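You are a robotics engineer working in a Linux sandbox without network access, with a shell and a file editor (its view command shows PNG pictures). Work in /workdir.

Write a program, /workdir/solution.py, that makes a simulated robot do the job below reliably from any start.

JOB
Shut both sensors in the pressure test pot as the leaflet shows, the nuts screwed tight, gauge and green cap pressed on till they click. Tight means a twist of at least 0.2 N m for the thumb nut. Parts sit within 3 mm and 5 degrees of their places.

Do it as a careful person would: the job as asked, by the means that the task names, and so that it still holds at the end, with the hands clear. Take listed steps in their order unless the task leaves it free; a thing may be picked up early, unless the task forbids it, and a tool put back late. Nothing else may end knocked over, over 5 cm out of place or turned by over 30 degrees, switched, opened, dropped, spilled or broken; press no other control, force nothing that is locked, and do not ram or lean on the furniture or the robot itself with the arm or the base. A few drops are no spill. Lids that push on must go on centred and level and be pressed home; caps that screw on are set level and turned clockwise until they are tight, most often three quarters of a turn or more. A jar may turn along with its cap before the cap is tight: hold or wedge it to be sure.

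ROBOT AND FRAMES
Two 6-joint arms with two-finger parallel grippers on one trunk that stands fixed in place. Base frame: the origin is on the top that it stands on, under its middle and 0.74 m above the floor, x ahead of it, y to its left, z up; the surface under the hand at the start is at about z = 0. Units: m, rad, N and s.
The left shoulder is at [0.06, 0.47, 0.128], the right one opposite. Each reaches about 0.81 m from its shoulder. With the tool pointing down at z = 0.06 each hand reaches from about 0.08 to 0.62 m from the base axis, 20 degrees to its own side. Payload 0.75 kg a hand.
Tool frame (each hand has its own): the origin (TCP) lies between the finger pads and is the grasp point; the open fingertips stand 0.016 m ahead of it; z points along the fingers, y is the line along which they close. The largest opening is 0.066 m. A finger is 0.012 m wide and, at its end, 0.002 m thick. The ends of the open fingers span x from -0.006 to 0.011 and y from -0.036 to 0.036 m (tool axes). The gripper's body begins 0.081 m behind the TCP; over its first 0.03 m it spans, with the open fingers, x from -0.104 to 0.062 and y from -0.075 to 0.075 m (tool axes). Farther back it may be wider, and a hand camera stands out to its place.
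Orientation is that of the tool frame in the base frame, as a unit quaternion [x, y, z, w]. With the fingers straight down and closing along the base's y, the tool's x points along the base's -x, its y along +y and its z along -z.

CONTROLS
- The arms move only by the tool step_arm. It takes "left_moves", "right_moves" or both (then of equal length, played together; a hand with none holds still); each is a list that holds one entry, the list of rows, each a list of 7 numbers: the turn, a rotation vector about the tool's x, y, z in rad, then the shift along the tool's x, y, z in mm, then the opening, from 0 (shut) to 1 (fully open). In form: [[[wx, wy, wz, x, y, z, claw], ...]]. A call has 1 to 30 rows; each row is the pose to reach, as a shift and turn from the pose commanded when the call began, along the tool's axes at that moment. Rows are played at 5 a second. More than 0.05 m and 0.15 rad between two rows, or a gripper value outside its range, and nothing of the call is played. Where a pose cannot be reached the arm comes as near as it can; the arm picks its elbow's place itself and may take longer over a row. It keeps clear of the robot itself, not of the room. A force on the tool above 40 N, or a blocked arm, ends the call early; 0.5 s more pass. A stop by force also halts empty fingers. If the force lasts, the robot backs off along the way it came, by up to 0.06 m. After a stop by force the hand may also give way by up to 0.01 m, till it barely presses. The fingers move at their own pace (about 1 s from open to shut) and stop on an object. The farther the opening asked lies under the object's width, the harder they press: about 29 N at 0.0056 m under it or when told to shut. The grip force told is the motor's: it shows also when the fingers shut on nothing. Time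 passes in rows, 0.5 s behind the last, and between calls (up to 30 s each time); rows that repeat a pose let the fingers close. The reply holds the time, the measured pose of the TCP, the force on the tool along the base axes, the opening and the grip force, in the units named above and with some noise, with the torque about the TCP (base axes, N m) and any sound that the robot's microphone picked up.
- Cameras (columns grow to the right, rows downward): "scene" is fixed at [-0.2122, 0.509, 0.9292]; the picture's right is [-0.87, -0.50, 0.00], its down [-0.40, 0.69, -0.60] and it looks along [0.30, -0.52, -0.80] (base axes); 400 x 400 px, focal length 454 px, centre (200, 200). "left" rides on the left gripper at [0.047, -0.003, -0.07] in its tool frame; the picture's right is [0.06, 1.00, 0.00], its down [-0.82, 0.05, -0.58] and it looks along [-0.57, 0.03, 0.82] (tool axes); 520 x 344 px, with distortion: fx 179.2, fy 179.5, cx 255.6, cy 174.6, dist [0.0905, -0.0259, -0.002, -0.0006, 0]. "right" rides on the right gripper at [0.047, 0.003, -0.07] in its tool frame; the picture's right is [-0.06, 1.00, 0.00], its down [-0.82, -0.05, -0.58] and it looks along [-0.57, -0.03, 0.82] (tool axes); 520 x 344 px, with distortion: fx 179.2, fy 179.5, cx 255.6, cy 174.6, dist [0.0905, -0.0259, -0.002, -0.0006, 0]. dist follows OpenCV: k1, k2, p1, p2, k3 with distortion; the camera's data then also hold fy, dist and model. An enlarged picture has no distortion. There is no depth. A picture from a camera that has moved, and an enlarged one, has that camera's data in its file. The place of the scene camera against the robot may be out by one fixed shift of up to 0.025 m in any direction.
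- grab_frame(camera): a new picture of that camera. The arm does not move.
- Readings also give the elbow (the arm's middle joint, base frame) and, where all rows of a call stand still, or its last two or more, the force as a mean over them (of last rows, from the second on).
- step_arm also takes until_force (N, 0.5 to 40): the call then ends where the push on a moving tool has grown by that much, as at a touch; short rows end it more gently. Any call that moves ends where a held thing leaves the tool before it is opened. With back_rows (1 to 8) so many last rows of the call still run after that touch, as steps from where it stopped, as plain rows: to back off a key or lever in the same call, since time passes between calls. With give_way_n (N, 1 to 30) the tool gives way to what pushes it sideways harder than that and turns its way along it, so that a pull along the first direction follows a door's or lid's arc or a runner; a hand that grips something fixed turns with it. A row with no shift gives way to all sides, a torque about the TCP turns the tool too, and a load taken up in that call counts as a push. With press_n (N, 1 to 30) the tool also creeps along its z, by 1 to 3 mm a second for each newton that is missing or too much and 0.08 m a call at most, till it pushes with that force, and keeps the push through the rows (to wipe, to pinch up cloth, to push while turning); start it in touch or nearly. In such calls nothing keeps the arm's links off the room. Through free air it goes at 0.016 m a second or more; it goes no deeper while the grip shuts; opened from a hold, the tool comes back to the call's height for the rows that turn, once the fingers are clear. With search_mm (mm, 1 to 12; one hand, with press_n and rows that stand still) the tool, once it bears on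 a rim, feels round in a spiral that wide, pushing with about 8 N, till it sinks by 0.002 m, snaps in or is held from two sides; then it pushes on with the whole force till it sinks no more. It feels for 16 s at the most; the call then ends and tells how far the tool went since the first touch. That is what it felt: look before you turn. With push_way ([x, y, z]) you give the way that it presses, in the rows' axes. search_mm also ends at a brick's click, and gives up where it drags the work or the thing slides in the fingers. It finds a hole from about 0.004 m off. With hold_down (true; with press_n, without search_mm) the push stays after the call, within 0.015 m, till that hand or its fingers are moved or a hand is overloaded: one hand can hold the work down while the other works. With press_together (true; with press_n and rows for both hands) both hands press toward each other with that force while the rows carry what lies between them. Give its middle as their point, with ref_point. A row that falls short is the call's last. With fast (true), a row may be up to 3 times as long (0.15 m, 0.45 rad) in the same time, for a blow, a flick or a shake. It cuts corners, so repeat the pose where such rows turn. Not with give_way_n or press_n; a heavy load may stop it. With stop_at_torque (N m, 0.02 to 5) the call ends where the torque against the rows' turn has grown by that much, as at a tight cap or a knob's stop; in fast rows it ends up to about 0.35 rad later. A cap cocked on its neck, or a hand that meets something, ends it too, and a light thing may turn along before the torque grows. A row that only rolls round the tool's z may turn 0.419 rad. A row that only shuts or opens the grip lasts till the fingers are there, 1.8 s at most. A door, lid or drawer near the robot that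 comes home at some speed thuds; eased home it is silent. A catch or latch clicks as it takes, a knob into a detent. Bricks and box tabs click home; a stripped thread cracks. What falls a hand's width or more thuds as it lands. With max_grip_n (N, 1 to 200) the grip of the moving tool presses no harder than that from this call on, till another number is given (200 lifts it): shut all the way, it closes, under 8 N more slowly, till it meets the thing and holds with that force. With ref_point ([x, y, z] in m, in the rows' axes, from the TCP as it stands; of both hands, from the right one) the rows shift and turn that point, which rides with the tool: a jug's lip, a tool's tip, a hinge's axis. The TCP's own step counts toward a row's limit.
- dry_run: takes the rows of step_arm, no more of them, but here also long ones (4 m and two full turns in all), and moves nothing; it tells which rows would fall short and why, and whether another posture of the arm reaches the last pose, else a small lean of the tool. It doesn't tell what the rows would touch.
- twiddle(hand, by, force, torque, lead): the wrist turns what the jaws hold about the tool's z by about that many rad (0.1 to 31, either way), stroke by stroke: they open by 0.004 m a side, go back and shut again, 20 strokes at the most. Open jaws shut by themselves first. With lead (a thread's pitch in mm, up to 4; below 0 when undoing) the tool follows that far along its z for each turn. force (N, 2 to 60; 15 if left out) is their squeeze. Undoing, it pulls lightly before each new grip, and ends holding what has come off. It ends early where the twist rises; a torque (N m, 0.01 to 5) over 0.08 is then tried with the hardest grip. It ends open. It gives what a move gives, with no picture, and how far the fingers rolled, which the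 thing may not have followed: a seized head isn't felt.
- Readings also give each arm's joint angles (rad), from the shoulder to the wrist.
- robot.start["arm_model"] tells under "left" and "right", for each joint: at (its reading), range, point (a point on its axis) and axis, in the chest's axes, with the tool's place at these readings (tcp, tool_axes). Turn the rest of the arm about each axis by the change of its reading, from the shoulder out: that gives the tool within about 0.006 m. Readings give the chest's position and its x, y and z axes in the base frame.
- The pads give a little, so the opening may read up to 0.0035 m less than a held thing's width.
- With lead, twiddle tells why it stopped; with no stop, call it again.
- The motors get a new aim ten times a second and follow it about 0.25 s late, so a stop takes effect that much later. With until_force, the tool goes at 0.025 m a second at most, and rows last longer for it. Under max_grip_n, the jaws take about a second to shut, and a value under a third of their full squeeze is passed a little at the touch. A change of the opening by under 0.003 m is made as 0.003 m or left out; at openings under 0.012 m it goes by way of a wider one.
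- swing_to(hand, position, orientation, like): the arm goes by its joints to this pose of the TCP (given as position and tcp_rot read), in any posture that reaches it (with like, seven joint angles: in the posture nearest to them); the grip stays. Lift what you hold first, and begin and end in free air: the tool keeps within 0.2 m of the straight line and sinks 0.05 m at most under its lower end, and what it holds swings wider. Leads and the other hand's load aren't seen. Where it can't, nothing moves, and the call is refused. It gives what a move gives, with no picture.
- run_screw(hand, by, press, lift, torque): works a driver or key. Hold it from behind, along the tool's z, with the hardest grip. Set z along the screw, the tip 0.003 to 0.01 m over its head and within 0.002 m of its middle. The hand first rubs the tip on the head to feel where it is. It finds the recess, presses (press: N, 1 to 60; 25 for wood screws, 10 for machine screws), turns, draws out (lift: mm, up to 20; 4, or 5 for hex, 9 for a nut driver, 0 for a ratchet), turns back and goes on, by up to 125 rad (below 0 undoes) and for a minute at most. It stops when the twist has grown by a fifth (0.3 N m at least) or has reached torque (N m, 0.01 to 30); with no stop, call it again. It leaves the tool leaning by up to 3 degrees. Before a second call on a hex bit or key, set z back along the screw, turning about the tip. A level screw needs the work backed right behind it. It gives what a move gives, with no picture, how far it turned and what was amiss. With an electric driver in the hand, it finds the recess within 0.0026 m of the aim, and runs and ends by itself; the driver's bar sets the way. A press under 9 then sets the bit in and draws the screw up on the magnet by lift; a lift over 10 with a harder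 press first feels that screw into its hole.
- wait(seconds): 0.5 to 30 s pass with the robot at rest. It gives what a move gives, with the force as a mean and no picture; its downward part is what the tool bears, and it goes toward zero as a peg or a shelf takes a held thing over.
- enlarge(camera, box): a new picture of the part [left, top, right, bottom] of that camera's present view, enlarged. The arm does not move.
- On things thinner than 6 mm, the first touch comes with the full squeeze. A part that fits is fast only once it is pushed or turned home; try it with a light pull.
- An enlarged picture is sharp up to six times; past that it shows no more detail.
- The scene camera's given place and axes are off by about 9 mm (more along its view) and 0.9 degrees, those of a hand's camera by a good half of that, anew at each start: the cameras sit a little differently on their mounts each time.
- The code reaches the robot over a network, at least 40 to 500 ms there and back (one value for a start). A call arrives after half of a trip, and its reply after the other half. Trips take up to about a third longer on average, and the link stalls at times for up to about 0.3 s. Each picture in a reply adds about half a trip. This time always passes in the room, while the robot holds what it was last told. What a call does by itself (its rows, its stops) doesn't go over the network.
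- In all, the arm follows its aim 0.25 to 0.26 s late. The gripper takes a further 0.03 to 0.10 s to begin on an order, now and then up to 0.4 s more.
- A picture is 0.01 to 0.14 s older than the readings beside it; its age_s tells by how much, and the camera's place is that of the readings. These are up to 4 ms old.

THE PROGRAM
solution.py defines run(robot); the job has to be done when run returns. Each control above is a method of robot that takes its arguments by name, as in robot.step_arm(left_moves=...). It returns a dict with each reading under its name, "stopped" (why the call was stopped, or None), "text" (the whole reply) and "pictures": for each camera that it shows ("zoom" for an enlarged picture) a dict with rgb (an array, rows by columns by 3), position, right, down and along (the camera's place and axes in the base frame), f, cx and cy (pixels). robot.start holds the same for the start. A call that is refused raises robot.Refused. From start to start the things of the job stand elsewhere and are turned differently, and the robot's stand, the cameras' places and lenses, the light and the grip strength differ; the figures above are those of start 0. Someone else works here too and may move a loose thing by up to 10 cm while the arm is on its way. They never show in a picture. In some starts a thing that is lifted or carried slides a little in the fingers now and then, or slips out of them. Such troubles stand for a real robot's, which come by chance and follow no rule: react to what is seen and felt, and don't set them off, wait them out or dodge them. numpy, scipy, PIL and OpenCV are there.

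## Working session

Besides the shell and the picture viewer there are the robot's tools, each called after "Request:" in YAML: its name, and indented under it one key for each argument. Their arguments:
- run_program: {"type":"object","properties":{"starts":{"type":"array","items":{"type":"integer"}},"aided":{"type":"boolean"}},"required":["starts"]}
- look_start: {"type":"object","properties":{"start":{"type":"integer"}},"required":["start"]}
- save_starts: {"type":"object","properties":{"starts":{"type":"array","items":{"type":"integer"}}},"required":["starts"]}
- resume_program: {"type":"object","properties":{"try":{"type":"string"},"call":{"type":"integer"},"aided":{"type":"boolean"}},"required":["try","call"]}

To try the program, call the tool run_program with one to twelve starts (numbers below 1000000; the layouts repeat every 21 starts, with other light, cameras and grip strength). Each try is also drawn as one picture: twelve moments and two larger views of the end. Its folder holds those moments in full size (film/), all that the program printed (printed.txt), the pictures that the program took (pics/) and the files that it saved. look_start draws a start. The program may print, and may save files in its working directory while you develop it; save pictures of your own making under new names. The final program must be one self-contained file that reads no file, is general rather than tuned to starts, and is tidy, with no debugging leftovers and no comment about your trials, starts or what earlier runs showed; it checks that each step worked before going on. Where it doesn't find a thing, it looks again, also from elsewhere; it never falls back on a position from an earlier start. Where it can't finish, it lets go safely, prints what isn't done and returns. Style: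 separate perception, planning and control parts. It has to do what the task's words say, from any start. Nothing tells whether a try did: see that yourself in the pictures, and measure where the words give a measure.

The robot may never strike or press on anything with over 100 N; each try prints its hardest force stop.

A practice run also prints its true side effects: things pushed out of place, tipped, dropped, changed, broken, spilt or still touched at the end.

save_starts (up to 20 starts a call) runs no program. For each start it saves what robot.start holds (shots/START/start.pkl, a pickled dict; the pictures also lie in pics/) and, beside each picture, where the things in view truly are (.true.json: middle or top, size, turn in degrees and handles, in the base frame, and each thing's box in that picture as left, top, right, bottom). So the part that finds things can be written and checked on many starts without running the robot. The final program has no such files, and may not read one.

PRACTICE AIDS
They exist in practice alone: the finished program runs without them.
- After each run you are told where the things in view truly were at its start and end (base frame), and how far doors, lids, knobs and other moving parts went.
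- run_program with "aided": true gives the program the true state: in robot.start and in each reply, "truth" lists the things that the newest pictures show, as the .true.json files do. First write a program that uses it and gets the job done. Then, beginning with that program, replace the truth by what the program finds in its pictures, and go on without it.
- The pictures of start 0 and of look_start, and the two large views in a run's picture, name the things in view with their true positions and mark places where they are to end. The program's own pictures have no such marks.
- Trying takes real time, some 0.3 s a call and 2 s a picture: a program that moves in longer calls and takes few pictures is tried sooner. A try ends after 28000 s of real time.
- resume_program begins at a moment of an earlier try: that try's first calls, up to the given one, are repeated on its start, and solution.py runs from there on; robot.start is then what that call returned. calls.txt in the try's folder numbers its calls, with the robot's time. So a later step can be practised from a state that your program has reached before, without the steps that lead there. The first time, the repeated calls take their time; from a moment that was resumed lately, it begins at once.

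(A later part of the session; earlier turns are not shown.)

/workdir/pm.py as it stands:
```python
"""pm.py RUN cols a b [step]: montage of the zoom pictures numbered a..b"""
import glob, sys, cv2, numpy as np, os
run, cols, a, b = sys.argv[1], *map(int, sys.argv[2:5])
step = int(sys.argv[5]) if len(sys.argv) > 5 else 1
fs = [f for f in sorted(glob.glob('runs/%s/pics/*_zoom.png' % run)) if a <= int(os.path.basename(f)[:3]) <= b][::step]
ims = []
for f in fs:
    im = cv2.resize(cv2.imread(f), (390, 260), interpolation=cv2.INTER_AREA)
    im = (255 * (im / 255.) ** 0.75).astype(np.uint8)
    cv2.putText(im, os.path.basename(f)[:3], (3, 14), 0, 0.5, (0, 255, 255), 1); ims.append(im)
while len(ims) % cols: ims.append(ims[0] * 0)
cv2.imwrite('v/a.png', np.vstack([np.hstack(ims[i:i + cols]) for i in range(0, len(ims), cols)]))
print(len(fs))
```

View /workdir/v/a.png

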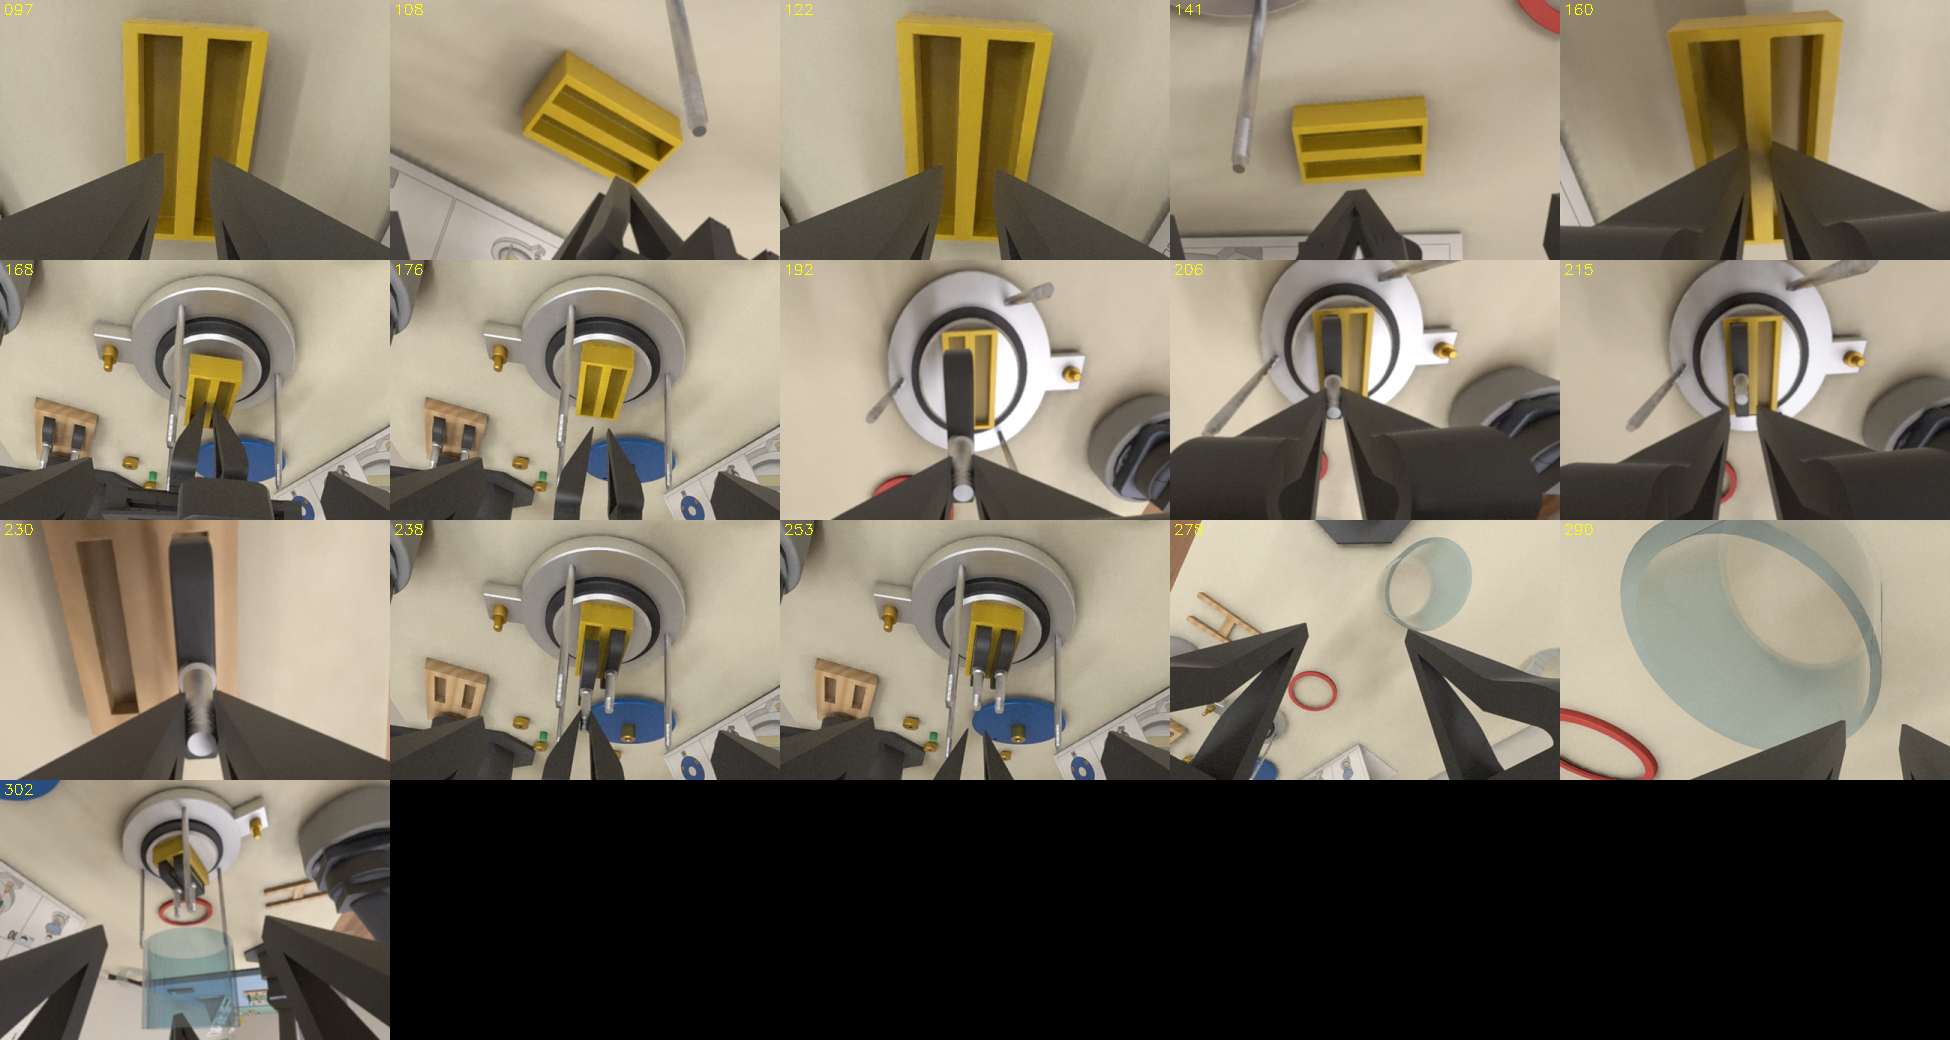

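```bash
cd /workdir && python3 pm.py 058_start76 5 786 872 1 && cp v/a.png v/b.png; for s in 68 75 71; do echo $s; ls runs/058_start$s/pics | grep png | tr '\n' ' ' | sed 's/_zoom.png//g' | cut -c40-900; done
```

```text
23
68
g 002 004 007 010 013 015 018 021 024 026 027 033 037 045 048 049 054 055 062 063 069 072 080 083 085 088 093 097 102 108 109 113 114 118 119 122 123 130 133 139 141 142 146 147 154 155 158 159 164 167 172 175 176 180 181 185 186 190 195 196 201 202 209 210 213 214 220 223 228 231 232 235 236 241 242 245 246 251 254 260 263 264 267 268 272 273 276 277 283 286 291 293 294 299 300 306 307 310 311 316 319 324 326 327 328 331 332 333 337 338 339 342 343 349 350 357 364 371 381 388 396 402 405 412 415 416 417 421 422 423 427 428 429 432 433 441 442 451 459 466 473 481 488 494 500 503 510 512 513 514 517 518 519 523 524 525 528 529 534 535 542 550 557 566 575 583 589 590 596 602 609 617 618 624 632 639 640 646 651 661 665 666 673 681 682 689 697 698 705 710 714 719 721 722 725 726 730 731 738 739 744 747 754 757 758 759 762 763 764 770 771 772 779 780 
75
g 002 004 007 010 013 015 018 021 024 026 027 034 037 044 047 048 053 054 063 064 070 076 079 081 085 092 095 101 104 105 108 109 113 114 117 118 124 127 133 135 136 141 142 147 148 154 155 157 161 162 167 168 174 175 180 181 184 185 190 193 199 201 202 205 206 212 213 219 220 226 227 232 233 236 237 243 246 252 255 256 260 261 265 266 269 270 275 278 284 287 288 291 292 295 296 299 300 307 310 315 317 318 322 323 328 329 332 333 340 343 348 350 351 352 355 356 357 362 363 364 367 368 372 373 379 387 394 401 409 416 423 430 438 443 446 453 456 457 458 461 462 463 466 467 468 471 472 479 480 486 493 500 508 515 522 530 533 539 541 542 543 546 547 548 551 552 553 556 557 562 563 570 577 584 592 599 606 613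 614 619 624 632 640 641 646 651 658 665 666 673 678 685 689 690 697 706 707 714 721 722 729 735 739 744 746 747 750 751 757 758 762 763 770 771 777
71
g 002 004 007 010 013 015 019 022 025 027 028 032 034 037 039 042 044 047 050 052 055 060 064 071 074 075 087 088 095 096 101 105 113 116 117 120 121 132 133 136 137 143 146 153 155 156 159 160 169 170 174 175 179 183 189 192 193 196 197 206 207 210 211 217 220 226 230 231 235 236 240 241 245 246 250 253 260 262 263 266 267 274 275 278 279 286 289 296 298 299 304 305 311 312 314 319 320 323 324 332 333 336 337 341 344 352 354 355 356 359 360 361 365 366 367 371 372 378 379 387 395 402 411 424 432 441 449 456 459 465 467 468 469 472 473 474 479 480 481 484 485 492 493 501 510 519 527 536 544 558 564 567 572 574 575 576 580 581 582 586 587 588 591 592 598 599 605 619 626 633 641 652 659 664 665 670 676 681 688 695 696 703 713 720 721 731 741 745 746 753 761 762 770 779 780 787 793 796 801 803 804 811 812 818 819 826 827 831 834 839 841 842 843 846 847
```

View /workdir/v/b.png

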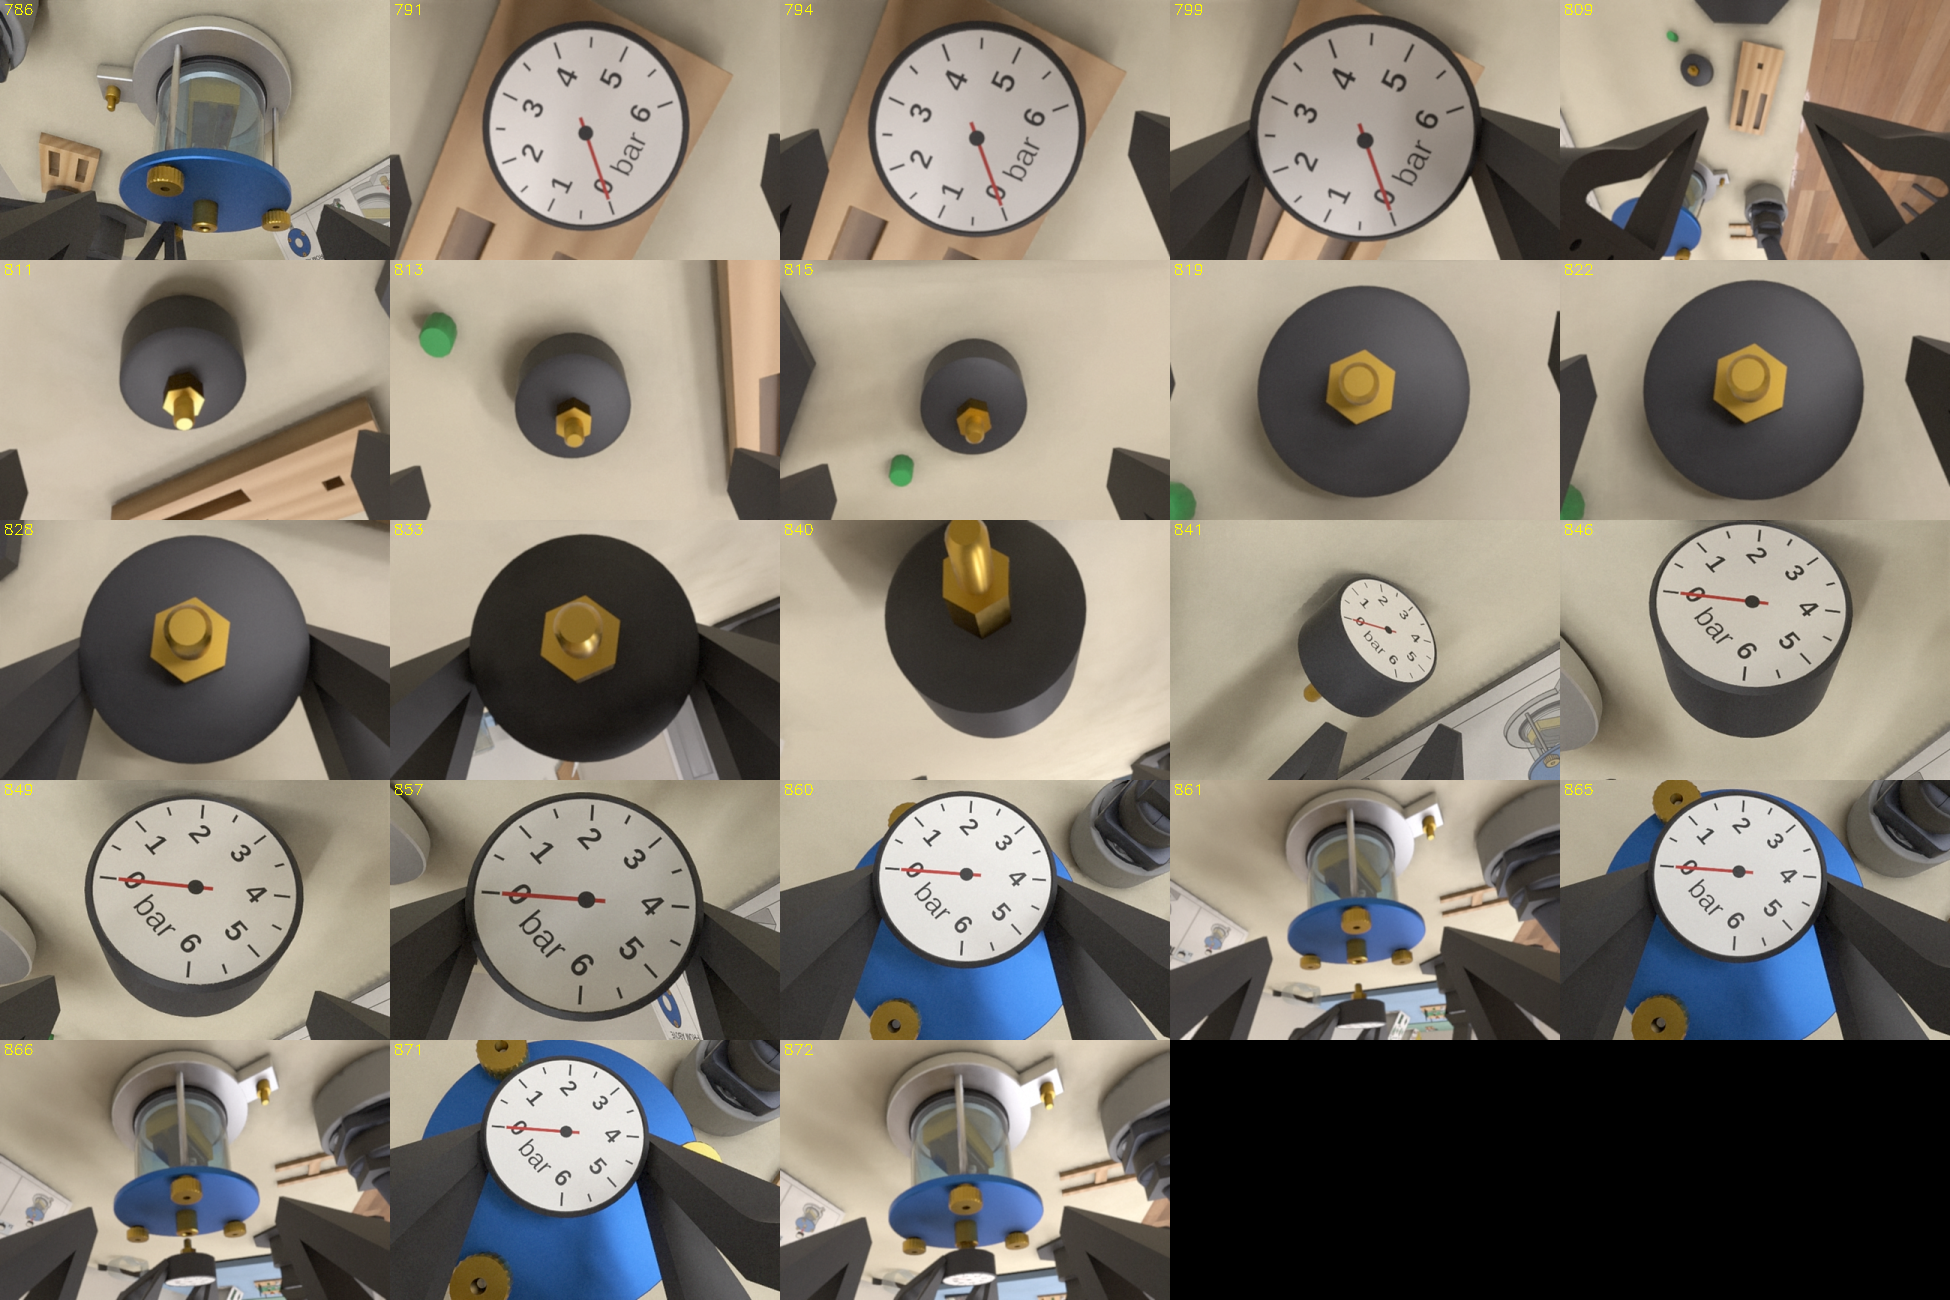

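Request:
run_program:
  starts: [80,81,82,83,84,85,86,87,88,89,90,91]

```text
start 80: the program ran to its end; ended at 1688 s after 803 calls; force stops 0; side effects: none; picture: runs/059_start80/film.png
truly, at the start (base frame, m): test pot base middle [0.181, -0.02, 0.065], turned -92.0 degrees; lower seal middle [0.062, 0.2, 0.012], turned -79.0 degrees; sensor cradle middle [0.058, 0.323, 0.01], turned -113.0 degrees; finished sensor middle [0.023, -0.186, 0.038], turned -105.0 degrees; finished sensor middle [0.056, -0.194, 0.038], turned -105.0 degrees; clear barrel middle [0.222, 0.334, 0.045], turned -86.0 degrees; upper seal middle [0.257, 0.147, 0.004], turned -69.0 degrees; pot lid middle [0.194, -0.206, 0.018], turned -99.0 degrees; thumb nut middle [0.115, -0.358, 0.008], turned -72.0 degrees; thumb nut middle [0.31, -0.275, 0.008], turned -94.0 degrees; thumb nut middle [0.294, -0.352, 0.008], turned -114.0 degrees; pressure gauge middle [0.02, -0.264, 0.027], turned -105.0 degrees; inlet cap middle [0.201, -0.355, 0.007], turned -121.0 degrees; leaflet middle [0.508, -0.006, 0.133], turned -70.0 degrees; seal rest middle [0.062, 0.2, 0.005], turned -79.0 degrees; sensor holder middle [0.032, -0.219, 0.008], turned -105.0 degrees
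truly, at the end (base frame, m): test pot base middle [0.191, -0.022, 0.065], turned -95.0 degrees; lower seal middle [0.206, -0.023, 0.017], turned -86.0 degrees; sensor cradle middle [0.206, -0.023, 0.036], turned 85.0 degrees; finished sensor middle [0.196, -0.022, 0.067], turned -95.0 degrees; finished sensor middle [0.216, -0.024, 0.067], turned -95.0 degrees; clear barrel middle [0.206, -0.023, 0.065], turned -87.0 degrees; upper seal middle [0.206, -0.023, 0.109], turned -76.0 degrees; pot lid middle [0.206, -0.023, 0.125], turned -95.0 degrees; thumb nut middle [0.18, 0.033, 0.128], turned 65.0 degrees; thumb nut middle [0.17, -0.074, 0.128], turned -130.0 degrees; thumb nut middle [0.268, -0.028, 0.128], turned 144.0 degrees; pressure gauge middle [0.206, -0.023, 0.153], turned -99.0 degrees; inlet cap middle [0.115, -0.015, 0.031], turned -1.0 degrees; leaflet middle [0.508, -0.006, 0.133], turned -70.0 degrees; seal rest middle [0.062, 0.2, 0.005], turned -78.0 degrees; sensor holder middle [0.032, -0.219, 0.008], turned -105.0 degrees
The pot is shut.

start 81: the program ran to its end; ended at 1491 s after 710 calls; force stops 0; side effects: none; picture: runs/059_start81/film.png
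truly, at the start (base frame, m): test pot base middle [0.155, 0.007, 0.065], turned 91.0 degrees; lower seal middle [0.249, -0.177, 0.012], turned 67.0 degrees; sensor cradle middle [0.194, -0.364, 0.01], turned 80.0 degrees; finished sensor middle [0.305, 0.186, 0.038], turned 109.0 degrees; finished sensor middle [0.273, 0.175, 0.038], turned 109.0 degrees; clear barrel middle [0.084, -0.316, 0.045], turned 98.0 degrees; upper seal middle [0.095, -0.166, 0.004], turned 71.0 degrees; pot lid middle [0.017, 0.202, 0.018], turned 80.0 degrees; thumb nut middle [0.163, 0.225, 0.008], turned 90.0 degrees; thumb nut middle [0.094, 0.348, 0.008], turned 129.0 degrees; thumb nut middle [0.01, 0.339, 0.008], turned 76.0 degrees; pressure gauge middle [0.264, 0.252, 0.027], turned 109.0 degrees; inlet cap middle [0.199, 0.258, 0.007], turned 95.0 degrees; sensor holder middle [0.279, 0.208, 0.008], turned 109.0 degrees; seal rest middle [0.249, -0.177, 0.005], turned 67.0 degrees
truly, at the end (base frame, m): test pot base middle [0.153, 0.012, 0.065], turned 88.0 degrees; lower seal middle [0.138, 0.012, 0.017], turned 91.0 degrees; sensor cradle middle [0.138, 0.013, 0.036], turned -92.0 degrees; finished sensor middle [0.147, 0.012, 0.067], turned 88.0 degrees; finished sensor middle [0.127, 0.013, 0.067], turned 87.0 degrees; clear barrel middle [0.138, 0.013, 0.065], turned 172.0 degrees; pot lid middle [0.137, 0.012, 0.125], turned 87.0 degrees; thumb nut middle [0.171, 0.065, 0.128], turned 65.0 degrees; thumb nut middle [0.167, -0.042, 0.128], turned -139.0 degrees; thumb nut middle [0.076, 0.015, 0.128], turned 116.0 degrees; pressure gauge middle [0.137, 0.012, 0.153], turned 105.0 degrees; inlet cap middle [0.229, 0.009, 0.031], turned 85.0 degrees; sensor holder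 middle [0.279, 0.209, 0.008], turned 110.0 degrees; seal rest middle [0.247, -0.173, 0.005], turned 71.0 degrees
Trouble: something has slipped from the right hand
The pot is shut.

start 82: the program ran to its end; ended at 1687 s after 809 calls; force stops 0; side effects: none; picture: runs/059_start82/film.png
truly, at the start (base frame, m): test pot base middle [0.224, -0.001, 0.065], turned -86.0 degrees; lower seal middle [0.056, 0.197, 0.012], turned -101.0 degrees; sensor cradle middle [0.051, 0.331, 0.01], turned -91.0 degrees; finished sensor middle [0.041, -0.132, 0.038], turned -87.0 degrees; finished sensor middle [0.075, -0.13, 0.038], turned -87.0 degrees; clear barrel middle [0.205, 0.319, 0.045], turned -98.0 degrees; upper seal middle [0.231, 0.167, 0.004], turned -103.0 degrees; pot lid middle [0.206, -0.206, 0.018], turned -99.0 degrees; thumb nut middle [0.147, -0.369, 0.008], turned -86.0 degrees; thumb nut middle [0.193, -0.366, 0.008], turned -99.0 degrees; thumb nut middle [0.336, -0.336, 0.008], turned -90.0 degrees; pressure gauge middle [0.062, -0.207, 0.027], turned -87.0 degrees; inlet cap middle [0.001, -0.274, 0.007], turned -64.0 degrees; safety goggles middle [0.6, 0.54, 0.037], turned -76.0 degrees; sensor holder middle [0.059, -0.161, 0.008], turned -87.0 degrees; leaflet middle [0.486, -0.007, 0.133], turned -81.0 degrees
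truly, at the end (base frame, m): test pot base middle [0.222, 0.004, 0.065], turned -85.0 degrees; lower seal middle [0.237, 0.006, 0.017], turned -71.0 degrees; sensor cradle middle [0.237, 0.006, 0.036], turned -85.0 degrees; finished sensor middle [0.228, 0.005, 0.067], turned -85.0 degrees; finished sensor middle [0.248, 0.007, 0.067], turned -85.0 degrees; clear barrel middle [0.237, 0.006, 0.065], turned -118.0 degrees; pot lid middle [0.237, 0.006, 0.125], turned -85.0 degrees; thumb nut middle [0.21, -0.051, 0.128], turned -160.0 degrees; thumb nut middle [0.299, 0.01, 0.128], turned 60.0 degrees; thumb nut middle [0.201, 0.056, 0.128], turned -131.0 degrees; pressure gauge middle [0.237, 0.006, 0.153], turned -82.0 degrees; inlet cap middle [0.146, -0.002, 0.031], turned -44.0 degrees; safety goggles middle [0.6, 0.54, 0.037], turned -76.0 degrees; sensor holder middle [0.059, -0.161, 0.008], turned -87.0 degrees; box of wood screws middle [0.64, -0.55, 0.026], turned -98.0 degrees; leaflet middle [0.486, -0.007, 0.133], turned -81.0 degrees
The pot is shut.

start 83: the program ran to its end; ended at 1574 s after 738 calls; force stops 0; side effects: none; picture: runs/059_start83/film.png
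truly, at the start (base frame, m): test pot base middle [0.212, 0.02, 0.065], turned -96.0 degrees; lower seal middle [0.061, 0.201, 0.012], turned -109.0 degrees; sensor cradle middle [0.015, 0.337, 0.01], turned -73.0 degrees; finished sensor middle [0.03, -0.185, 0.038], turned -83.0 degrees; finished sensor middle [0.064, -0.181, 0.038], turned -83.0 degrees; clear barrel middle [0.234, 0.362, 0.045], turned -80.0 degrees; upper seal middle [0.285, 0.193, 0.004], turned -111.0 degrees; pot lid middle [0.299, -0.188, 0.018], turned -77.0 degrees; thumb nut middle [0.152, -0.264, 0.008], turned -108.0 degrees; thumb nut middle [0.19, -0.349, 0.008], turned -111.0 degrees; thumb nut middle [0.24, -0.357, 0.008], turned -56.0 degrees; pressure gauge middle [0.056, -0.259, 0.027], turned -83.0 degrees; inlet cap middle [0.173, -0.308, 0.007], turned -100.0 degrees; safety goggles middle [0.6, 0.54, 0.037], turned -76.0 degrees; box of wood screws middle [0.64, -0.55, 0.026], turned -98.0 degrees
truly, at the end (base frame, m): test pot base middle [0.212, 0.023, 0.065], turned -96.0 degrees; lower seal middle [0.227, 0.02, 0.017], turned -97.0 degrees; sensor cradle middle [0.227, 0.021, 0.036], turned -96.0 degrees; finished sensor middle [0.217, 0.022, 0.067], turned -96.0 degrees; finished sensor middle [0.237, 0.02, 0.067], turned -96.0 degrees; clear barrel middle [0.227, 0.021, 0.065], turned -80.0 degrees; upper seal middle [0.227, 0.021, 0.109], turned -116.0 degrees; pot lid middle [0.227, 0.021, 0.125], turned -97.0 degrees; thumb nut middle [0.19, -0.029, 0.128], turned -138.0 degrees; thumb nut middle [0.202, 0.078, 0.128], turned 137.0 degrees; thumb nut middle [0.288, 0.014, 0.128], turned 145.0 degrees; pressure gauge middle [0.227, 0.021, 0.153], turned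 -56.0 degrees; inlet cap middle [0.136, 0.031, 0.031], turned -43.0 degrees; safety goggles middle [0.6, 0.54, 0.037], turned -76.0 degrees; box of wood screws middle [0.64, -0.55, 0.026], turned -98.0 degrees
Trouble: the cradle is not where it was
The pot is shut.

start 84: the program ran to its end; ended at 1452 s after 677 calls; force stops 0; side effects: none; picture: runs/059_start84/film.png
truly, at the start (base frame, m): test pot base middle [0.195, -0.022, 0.065], turned -90.0 degrees; lower seal middle [0.031, 0.144, 0.012], turned -80.0 degrees; sensor cradle middle [-0.01, 0.258, 0.01], turned -88.0 degrees; finished sensor middle [0.041, -0.19, 0.038], turned -68.0 degrees; finished sensor middle [0.072, -0.177, 0.038], turned -68.0 degrees; clear barrel middle [0.189, 0.306, 0.045], turned -89.0 degrees; upper seal middle [0.254, 0.171, 0.004], turned -85.0 degrees; pot lid middle [0.273, -0.213, 0.018], turned -80.0 degrees; thumb nut middle [0.216, -0.366, 0.008], turned -96.0 degrees; thumb nut middle [0.164, -0.373, 0.008], turned -81.0 degrees; thumb nut middle [0.292, -0.349, 0.008], turned -85.0 degrees; pressure gauge middle [0.085, -0.254, 0.027], turned -68.0 degrees; inlet cap middle [0.099, -0.336, 0.007], turned -66.0 degrees; safety goggles middle [0.6, 0.54, 0.037], turned -76.0 degrees; sensor holder middle [0.068, -0.212, 0.008], turned -68.0 degrees; leaflet middle [0.499, -0.048, 0.133], turned -98.0 degrees
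truly, at the end (base frame, m): test pot base middle [0.195, -0.023, 0.065], turned -91.0 degrees; lower seal middle [0.211, -0.023, 0.017], turned -78.0 degrees; sensor cradle middle [0.21, -0.023, 0.036], turned -91.0 degrees; finished sensor middle [0.2, -0.023, 0.067], turned -91.0 degrees; finished sensor middle [0.221, -0.023, 0.067], turned -91.0 degrees; clear barrel middle [0.211, -0.022, 0.065], turned -91.0 degrees; pot lid middle [0.211, -0.023, 0.125], turned -91.0 degrees; thumb nut middle [0.18, 0.031, 0.128], turned 172.0 degrees; thumb nut middle [0.272, -0.024, 0.128], turned 126.0 degrees; thumb nut middle [0.178, -0.076, 0.128], turned -133.0 degrees; pressure gauge middle [0.211, -0.023, 0.153], turned -75.0 degrees; inlet cap middle [0.119, -0.021, 0.031], turned 51.0 degrees; safety goggles middle [0.6, 0.54, 0.037], turned -76.0 degrees; sensor holder middle [0.068, -0.212, 0.008], turned -68.0 degrees; leaflet middle [0.499, -0.048, 0.133], turned -98.0 degrees
The pot is shut.

start 85: the program ran to its end; ended at 1682 s after 758 calls; force stops 0; side effects: none; picture: runs/059_start85/film.png
truly, at the start (base frame, m): test pot base middle [0.245, 0.006, 0.065], turned -83.0 degrees; lower seal middle [0.053, 0.201, 0.012], turned -75.0 degrees; sensor cradle middle [0.075, 0.338, 0.01], turned -101.0 degrees; finished sensor middle [0.042, -0.1, 0.038], turned -93.0 degrees; finished sensor middle [0.076, -0.101, 0.038], turned -93.0 degrees; clear barrel middle [0.21, 0.342, 0.045], turned -108.0 degrees; upper seal middle [0.263, 0.182, 0.004], turned -71.0 degrees; pot lid middle [0.204, -0.187, 0.018], turned -97.0 degrees; thumb nut middle [0.137, -0.305, 0.008], turned -90.0 degrees; thumb nut middle [0.318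, -0.346, 0.008], turned -89.0 degrees; thumb nut middle [0.362, -0.225, 0.008], turned -57.0 degrees; pressure gauge middle [0.056, -0.177, 0.027], turned -93.0 degrees; inlet cap middle [0.19, -0.373, 0.007], turned -116.0 degrees; safety goggles middle [0.6, 0.54, 0.037], turned -76.0 degrees; box of wood screws middle [0.64, -0.55, 0.026], turned -98.0 degrees
truly, at the end (base frame, m): test pot base middle [0.247, 0.007, 0.065], turned -85.0 degrees; lower seal middle [0.263, 0.009, 0.017], turned -75.0 degrees; sensor cradle middle [0.262, 0.008, 0.036], turned 95.0 degrees; finished sensor middle [0.252, 0.008, 0.067], turned 95.0 degrees; finished sensor middle [0.272, 0.009, 0.067], turned -85.0 degrees; clear barrel middle [0.262, 0.009, 0.065], turned -109.0 degrees; pot lid middle [0.262, 0.009, 0.125], turned -85.0 degrees; thumb nut middle [0.227, 0.059, 0.128], turned 78.0 degrees; thumb nut middle [0.324, 0.014, 0.128], turned -166.0 degrees; thumb nut middle [0.236, -0.048, 0.128], turned -90.0 degrees; pressure gauge middle [0.262, 0.009, 0.153], turned -81.0 degrees; inlet cap middle [0.172, 0.0, 0.031], turned 25.0 degrees; safety goggles middle [0.6, 0.54, 0.037], turned -76.0 degrees; box of wood screws middle [0.64, -0.55, 0.026], turned -98.0 degrees
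Trouble: the cap is not where it was
The pot is shut.

start 86: the program ran to its end; ended at 1246 s after 676 calls; force stops 0; side effects: none; picture: runs/059_start86/film.png
truly, at the start (base frame, m): test pot base middle [0.206, -0.005, 0.065], turned -88.0 degrees; lower seal middle [0.047, 0.154, 0.012], turned -71.0 degrees; sensor cradle middle [0.031, 0.311, 0.01], turned -103.0 degrees; finished sensor middle [0.013, -0.14, 0.038], turned -87.0 degrees; finished sensor middle [0.047, -0.138, 0.038], turned -87.0 degrees; clear barrel middle [0.187, 0.32, 0.045], turned -79.0 degrees; upper seal middle [0.242, 0.171, 0.004], turned -82.0 degrees; pot lid middle [0.194, -0.211, 0.018], turned -78.0 degrees; thumb nut middle [0.027, -0.307, 0.008], turned -69.0 degrees; thumb nut middle [0.114, -0.355, 0.008], turned -100.0 degrees; thumb nut middle [0.339, -0.315, 0.008], turned -113.0 degrees; pressure gauge middle [0.035, -0.215, 0.027], turned -87.0 degrees; inlet cap middle [0.106, -0.318, 0.007], turned -88.0 degrees; safety goggles middle [0.6, 0.54, 0.037], turned -76.0 degrees; box of wood screws middle [0.64, -0.55, 0.026], turned -98.0 degrees
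truly, at the end (base frame, m): test pot base middle [0.205, -0.009, 0.065], turned -89.0 degrees; lower seal middle [0.219, -0.009, 0.017], turned -34.0 degrees; sensor cradle middle [0.219, -0.009, 0.036], turned -89.0 degrees; finished sensor middle [0.21, -0.01, 0.067], turned -89.0 degrees; finished sensor middle [0.23, -0.009, 0.067], turned -89.0 degrees; clear barrel middle [0.22, -0.009, 0.065], turned -95.0 degrees; pot lid middle [0.22, -0.009, 0.125], turned -89.0 degrees; thumb nut middle [0.282, -0.008, 0.128], turned -79.0 degrees; thumb nut middle [0.188, 0.044, 0.128], turned 119.0 degrees; thumb nut middle [0.189, -0.063, 0.128], turned -139.0 degrees; pressure gauge middle [0.22, -0.009, 0.153], turned -91.0 degrees; inlet cap middle [0.129, -0.011, 0.031], turned 6.0 degrees; safety goggles middle [0.6, 0.54, 0.037], turned -76.0 degrees; box of wood screws middle [0.64, -0.55, 0.026], turned -98.0 degrees
The pot is shut.

start 87: the program ran to its end; ended at 1307 s after 721 calls; force stops 0; side effects: none; picture: runs/059_start87/film.png
truly, at the start (base frame, m): test pot base middle [0.186, -0.009, 0.065], turned -88.0 degrees; lower seal middle [0.055, 0.149, 0.012], turned -97.0 degrees; sensor cradle middle [0.045, 0.322, 0.01], turned -110.0 degrees; finished sensor middle [0.049, -0.171, 0.038], turned -103.0 degrees; finished sensor middle [0.083, -0.179, 0.038], turned -103.0 degrees; clear barrel middle [0.221, 0.368, 0.045], turned -116.0 degrees; upper seal middle [0.286, 0.189, 0.004], turned -112.0 degrees; pot lid middle [0.209, -0.203, 0.018], turned -80.0 degrees; thumb nut middle [0.135, -0.343, 0.008], turned -100.0 degrees; thumb nut middle [0.186, -0.368, 0.008], turned -99.0 degrees; thumb nut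 middle [0.288, -0.345, 0.008], turned -81.0 degrees; pressure gauge middle [0.049, -0.249, 0.027], turned -103.0 degrees; safety goggles middle [0.6, 0.54, 0.037], turned -76.0 degrees; box of wood screws middle [0.64, -0.55, 0.026], turned -98.0 degrees; sensor holder middle [0.059, -0.204, 0.008], turned -103.0 degrees
truly, at the end (base frame, m): test pot base middle [0.197, -0.013, 0.065], turned -82.0 degrees; lower seal middle [0.213, -0.011, 0.017], turned -98.0 degrees; sensor cradle middle [0.212, -0.011, 0.036], turned 98.0 degrees; finished sensor middle [0.202, -0.013, 0.067], turned -82.0 degrees; finished sensor middle [0.221, -0.011, 0.067], turned -82.0 degrees; clear barrel middle [0.212, -0.011, 0.065], turned -108.0 degrees; upper seal middle [0.212, -0.011, 0.109], turned -169.0 degrees; pot lid middle [0.212, -0.011, 0.125], turned -82.0 degrees; thumb nut middle [0.273, -0.002, 0.128], turned 38.0 degrees; thumb nut middle [0.189, -0.069, 0.128], turned -153.0 degrees; thumb nut middle [0.173, 0.038, 0.128], turned -130.0 degrees; pressure gauge middle [0.212, -0.011, 0.153], turned -101.0 degrees; inlet cap middle [0.122, -0.024, 0.031], turned -14.0 degrees; safety goggles middle [0.6, 0.54, 0.037], turned -76.0 degrees; box of wood screws middle [0.64, -0.55, 0.026], turned -98.0 degrees; sensor holder middle [0.059, -0.204, 0.008], turned -103.0 degrees
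The pot is shut.

start 88: the program ran to its end; ended at 1330 s after 691 calls; force stops 0; side effects: none; picture: runs/059_start88/film.png
truly, at the start (base frame, m): test pot base middle [0.244, -0.001, 0.065], turned -84.0 degrees; lower seal middle [0.045, 0.173, 0.012], turned -80.0 degrees; sensor cradle middle [0.098, 0.344, 0.01], turned -86.0 degrees; finished sensor middle [0.034, -0.183, 0.038], turned -86.0 degrees; finished sensor middle [0.068, -0.18, 0.038], turned -86.0 degrees; clear barrel middle [0.249, 0.328, 0.045], turned -112.0 degrees; upper seal middle [0.274, 0.182, 0.004], turned -84.0 degrees; pot lid middle [0.207, -0.22, 0.018], turned -89.0 degrees; thumb nut middle [0.129, -0.368, 0.008], turned -107.0 degrees; thumb nut middle [0.209, -0.334, 0.008], turned -97.0 degrees; thumb nut middle [0.283, -0.345, 0.008], turned -101.0 degrees; pressure gauge middle [0.056, -0.257, 0.027], turned -86.0 degrees; inlet cap middle [0.004, -0.323, 0.007], turned -82.0 degrees; safety goggles middle [0.6, 0.54, 0.037], turned -76.0 degrees; leaflet middle [0.492, -0.08, 0.133], turned -83.0 degrees; sensor holder middle [0.053, -0.211, 0.008], turned -86.0 degrees
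truly, at the end (base frame, m): test pot base middle [0.245, 0.003, 0.065], turned -82.0 degrees; lower seal middle [0.259, 0.005, 0.017], turned -80.0 degrees; sensor cradle middle [0.259, 0.004, 0.036], turned 98.0 degrees; finished sensor middle [0.249, 0.002, 0.067], turned 98.0 degrees; finished sensor middle [0.27, 0.006, 0.067], turned -82.0 degrees; clear barrel middle [0.259, 0.005, 0.065], turned -103.0 degrees; upper seal middle [0.259, 0.005, 0.109], turned -106.0 degrees; pot lid middle [0.26, 0.005, 0.125], turned -82.0 degrees; thumb nut middle [0.221, 0.054, 0.128], turned -39.0 degrees; thumb nut middle [0.236, -0.053, 0.128], turned -116.0 degrees; thumb nut middle [0.321, 0.013, 0.128], turned 104.0 degrees; pressure gauge middle [0.26, 0.005, 0.153], turned -82.0 degrees; inlet cap middle [0.169, -0.007, 0.031], turned -4.0 degrees; safety goggles middle [0.6, 0.54, 0.037], turned -76.0 degrees; leaflet middle [0.492, -0.08, 0.133], turned -83.0 degrees; sensor holder middle [0.053, -0.212, 0.008], turned -86.0 degrees
The pot is shut.

start 89: the program ran to its end; ended at 1470 s after 744 calls; force stops 0; side effects: none; picture: runs/059_start89/film.png
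truly, at the start (base frame, m): test pot base middle [0.235, -0.002, 0.065], turned -103.0 degrees; lower seal middle [0.047, 0.129, 0.012], turned -74.0 degrees; sensor cradle middle [0.009, 0.274, 0.01], turned -74.0 degrees; finished sensor middle [0.012, -0.171, 0.038], turned -106.0 degrees; finished sensor middle [0.045, -0.18, 0.038], turned -106.0 degrees; clear barrel middle [0.18, 0.338, 0.045], turned -111.0 degrees; upper seal middle [0.204, 0.187, 0.004], turned -107.0 degrees; pot lid middle [0.227, -0.201, 0.018], turned -87.0 degrees; thumb nut middle [0.127, -0.361, 0.008], turned -87.0 degrees; thumb nut middle [0.339, -0.336, 0.008], turned -120.0 degrees; thumb nut middle [0.182, -0.36, 0.008], turned -123.0 degrees; pressure gauge middle [0.008, -0.248, 0.027], turned -106.0 degrees; inlet cap middle [0.107, -0.324, 0.007], turned -92.0 degrees; safety goggles middle [0.6, 0.54, 0.037], turned -76.0 degrees; leaflet middle [0.479, 0.118, 0.133], turned -88.0 degrees
truly, at the end (base frame, m): test pot base middle [0.235, -0.007, 0.065], turned -104.0 degrees; lower seal middle [0.249, -0.01, 0.017], turned -88.0 degrees; sensor cradle middle [0.249, -0.011, 0.036], turned -104.0 degrees; finished sensor middle [0.24, -0.008, 0.067], turned -104.0 degrees; finished sensor middle [0.259, -0.013, 0.067], turned -104.0 degrees; clear barrel middle [0.25, -0.011, 0.065], turned -113.0 degrees; pot lid middle [0.25, -0.01, 0.125], turned -105.0 degrees; thumb nut middle [0.31, -0.026, 0.128], turned 62.0 degrees; thumb nut middle [0.233, 0.049, 0.128], turned -149.0 degrees; thumb nut middle [0.206, -0.055, 0.128], turned -165.0 degrees; pressure gauge middle [0.25, -0.01, 0.153], turned -113.0 degrees; inlet cap middle [0.161, 0.012, 0.031],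 turned -58.0 degrees; safety goggles middle [0.6, 0.54, 0.037], turned -76.0 degrees; leaflet middle [0.479, 0.118, 0.133], turned -88.0 degrees
The pot is shut.

start 90: the program ran to its end; ended at 1499 s after 742 calls; force stops 0; side effects: none; picture: runs/059_start90/film.png
truly, at the start (base frame, m): test pot base middle [0.181, 0.017, 0.065], turned -93.0 degrees; lower seal middle [0.073, 0.171, 0.012], turned -93.0 degrees; sensor cradle middle [0.089, 0.307, 0.01], turned -122.0 degrees; finished sensor middle [0.042, -0.177, 0.038], turned -120.0 degrees; finished sensor middle [0.071, -0.194, 0.038], turned -120.0 degrees; clear barrel middle [0.225, 0.33, 0.045], turned -112.0 degrees; upper seal middle [0.229, 0.184, 0.004], turned -78.0 degrees; pot lid middle [0.224, -0.211, 0.018], turned -103.0 degrees; thumb nut middle [0.155, -0.332, 0.008], turned -101.0 degrees; thumb nut middle [0.232, -0.369, 0.008], turned -85.0 degrees; thumb nut middle [0.296, -0.346, 0.008], turned -126.0 degrees; pressure gauge middle [0.019, -0.251, 0.027], turned -120.0 degrees; inlet cap middle [0.175, -0.381, 0.007], turned -74.0 degrees; leaflet middle [0.534, 0.027, 0.133], turned -98.0 degrees; seal rest middle [0.073, 0.171, 0.005], turned -93.0 degrees; sensor holder middle [0.041, -0.211, 0.008], turned -120.0 degrees
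truly, at the end (base frame, m): test pot base middle [0.198, 0.016, 0.065], turned -90.0 degrees; lower seal middle [0.213, 0.016, 0.017], turned -91.0 degrees; sensor cradle middle [0.213, 0.016, 0.036], turned 90.0 degrees; finished sensor middle [0.202, 0.016, 0.067], turned -90.0 degrees; finished sensor middle [0.223, 0.016, 0.067], turned -90.0 degrees; clear barrel middle [0.212, 0.016, 0.065], turned -115.0 degrees; upper seal middle [0.213, 0.017, 0.109], turned -92.0 degrees; pot lid middle [0.213, 0.017, 0.125], turned -90.0 degrees; thumb nut middle [0.182, 0.07, 0.128], turned 125.0 degrees; thumb nut middle [0.275, 0.016, 0.128], turned -158.0 degrees; thumb nut middle [0.182, -0.038, 0.128], turned -129.0 degrees; pressure gauge middle [0.213, 0.017, 0.153], turned -124.0 degrees; inlet cap middle [0.122, 0.016, 0.031], turned 36.0 degrees; leaflet middle [0.534, 0.027, 0.133], turned -98.0 degrees; seal rest middle [0.073, 0.171, 0.005], turned -93.0 degrees; sensor holder middle [0.041, -0.211, 0.008], turned -120.0 degrees
Trouble: something has slipped from the right hand
The pot is shut.

start 91: the program ran to its end; ended at 1311 s after 689 calls; force stops 0; side effects: none; picture: runs/059_start91/film.png
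truly, at the start (base frame, m): test pot base middle [0.208, 0.049, 0.065], turned -81.0 degrees; lower seal middle [0.017, 0.129, 0.012], turned -85.0 degrees; sensor cradle middle [0.105, 0.297, 0.01], turned -89.0 degrees; finished sensor middle [0.031, -0.136, 0.038], turned -104.0 degrees; finished sensor middle [0.064, -0.144, 0.038], turned -104.0 degrees; clear barrel middle [0.302, 0.385, 0.045], turned -68.0 degrees; upper seal middle [0.236, 0.215, 0.004], turned -101.0 degrees; pot lid middle [0.214, -0.151, 0.018], turned -72.0 degrees; thumb nut middle [0.141, -0.312, 0.008], turned -119.0 degrees; thumb nut middle [0.19, -0.322, 0.008], turned -111.0 degrees; thumb nut middle [0.251, -0.319, 0.008], turned -105.0 degrees; pressure gauge middle [0.029, -0.213, 0.027], turned -104.0 degrees; inlet cap middle [0.013, -0.29, 0.007], turned -91.0 degrees; leaflet middle [0.521, 0.067, 0.133], turned -71.0 degrees; sensor holder middle [0.04, -0.169, 0.008], turned -104.0 degrees; seal rest middle [0.017, 0.129, 0.005], turned -85.0 degrees
truly, at the end (base frame, m): test pot base middle [0.209, 0.051, 0.065], turned -81.0 degrees; lower seal middle [0.225, 0.054, 0.017], turned -85.0 degrees; sensor cradle middle [0.224, 0.053, 0.036], turned -81.0 degrees; finished sensor middle [0.214, 0.052, 0.067], turned -82.0 degrees; finished sensor middle [0.234, 0.055, 0.067], turned -82.0 degrees; clear barrel middle [0.224, 0.053, 0.065], turned -68.0 degrees; upper seal middle [0.224, 0.053, 0.109], turned -100.0 degrees; pot lid middle [0.224, 0.054, 0.125], turned 38.0 degrees; thumb nut middle [0.186, 0.102, 0.128], turned -15.0 degrees; thumb nut middle [0.202, -0.004, 0.128], turned -140.0 degrees; thumb nut middle [0.286, 0.063, 0.128], turned 103.0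 degrees; pressure gauge middle [0.224, 0.054, 0.153], turned -84.0 degrees; inlet cap middle [0.134, 0.04, 0.031], turned 33.0 degrees; leaflet middle [0.521, 0.067, 0.133], turned -71.0 degrees; sensor holder middle [0.04, -0.169, 0.008], turned -104.0 degrees; seal rest middle [0.017, 0.128, 0.005], turned -85.0 degrees
Trouble: the barrel is not where it was
The pot is shut.
```

```bash
cd /workdir && ls v | head -80; ls runs | head -20
```

```text
1.png
8.png
a.png
a_005_start0.png
a_005_start1.png
b.png
bel_005_start0.pkl
bel_005_start1.pkl
poses_038_start1_left.pkl
s1.txt
s2.txt
002_start0
003_start0
004_start0
005_start0
005_start1
006_start0
007_start0
008_start0
009_start0
009_start1
010_start0
011_start1
012_start0
013_start0
014_start0
015_start8
016_start8
017_start0
018_start0
019_start0
```

```bash
cd /workdir && for r in 002_start0 003_start0 004_start0; do echo $r; ls runs/$r/pics | grep png | tr '\n' ' '; echo; done
```

```text
002_start0
000_left.png 000_right.png 000_scene.png 001_zoom.png 002_zoom.png 003_zoom.png 004_zoom.png 005_zoom.png 006_zoom.png 007_zoom.png 008_zoom.png 009_zoom.png 010_zoom.png 
003_start0
000_left.png 000_right.png 000_scene.png 005_left.png 006_zoom.png 007_zoom.png 008_zoom.png 009_zoom.png 012_right.png 014_zoom.png 015_zoom.png 018_zoom.png 019_zoom.png 022_zoom.png 023_zoom.png 025_zoom.png 026_zoom.png 
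004_start0
000_left.png 000_right.png 000_scene.png 006_zoom.png 007_zoom.png 011_zoom.png 012_zoom.png 018_zoom.png 019_zoom.png 025_zoom.png 027_zoom.png 030_zoom.png 032_zoom.png 038_zoom.png 039_zoom.png 046_zoom.png 047_zoom.png 053_zoom.png 054_zoom.png 058_zoom.png 059_zoom.png 065_zoom.png 066_zoom.png 074_zoom.png 075_zoom.png 081_zoom.png 082_zoom.png 089_zoom.png 090_zoom.png 093_zoom.png 095_zoom.png 101_zoom.png 102_zoom.png 106_zoom.png 107_zoom.png 113_zoom.png 114_zoom.png 
```

```bash
cd /workdir && python3 pm.py 003_start0 4 6 26
```

```text
12
```

View /workdir/v/a.png

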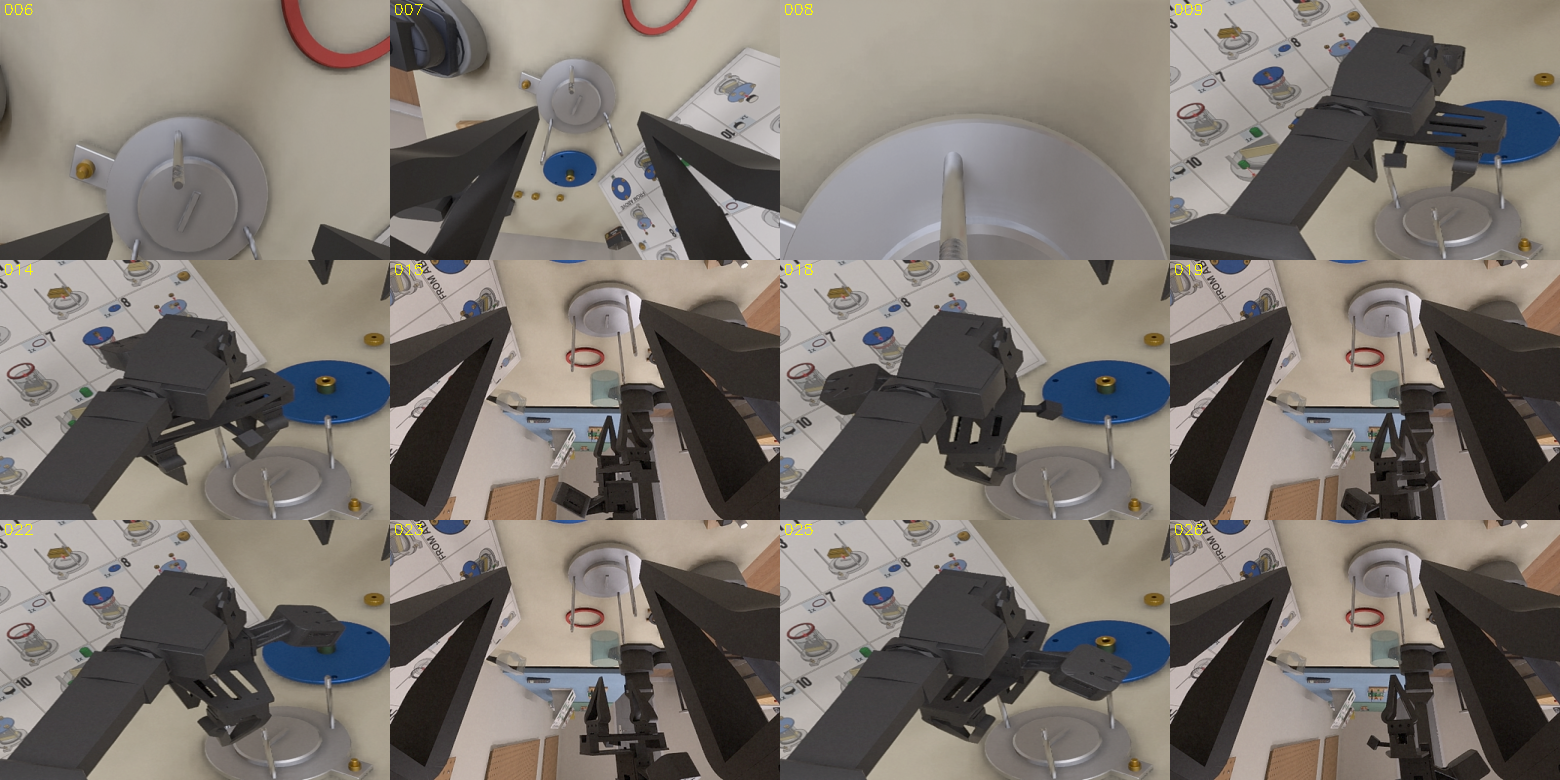

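```bash
cd /workdir && python3 pm.py 002_start0 5 1 10 && cp v/a.png v/b.png && python3 pm.py 004_start0 6 1 120
```

```text
10
34
```

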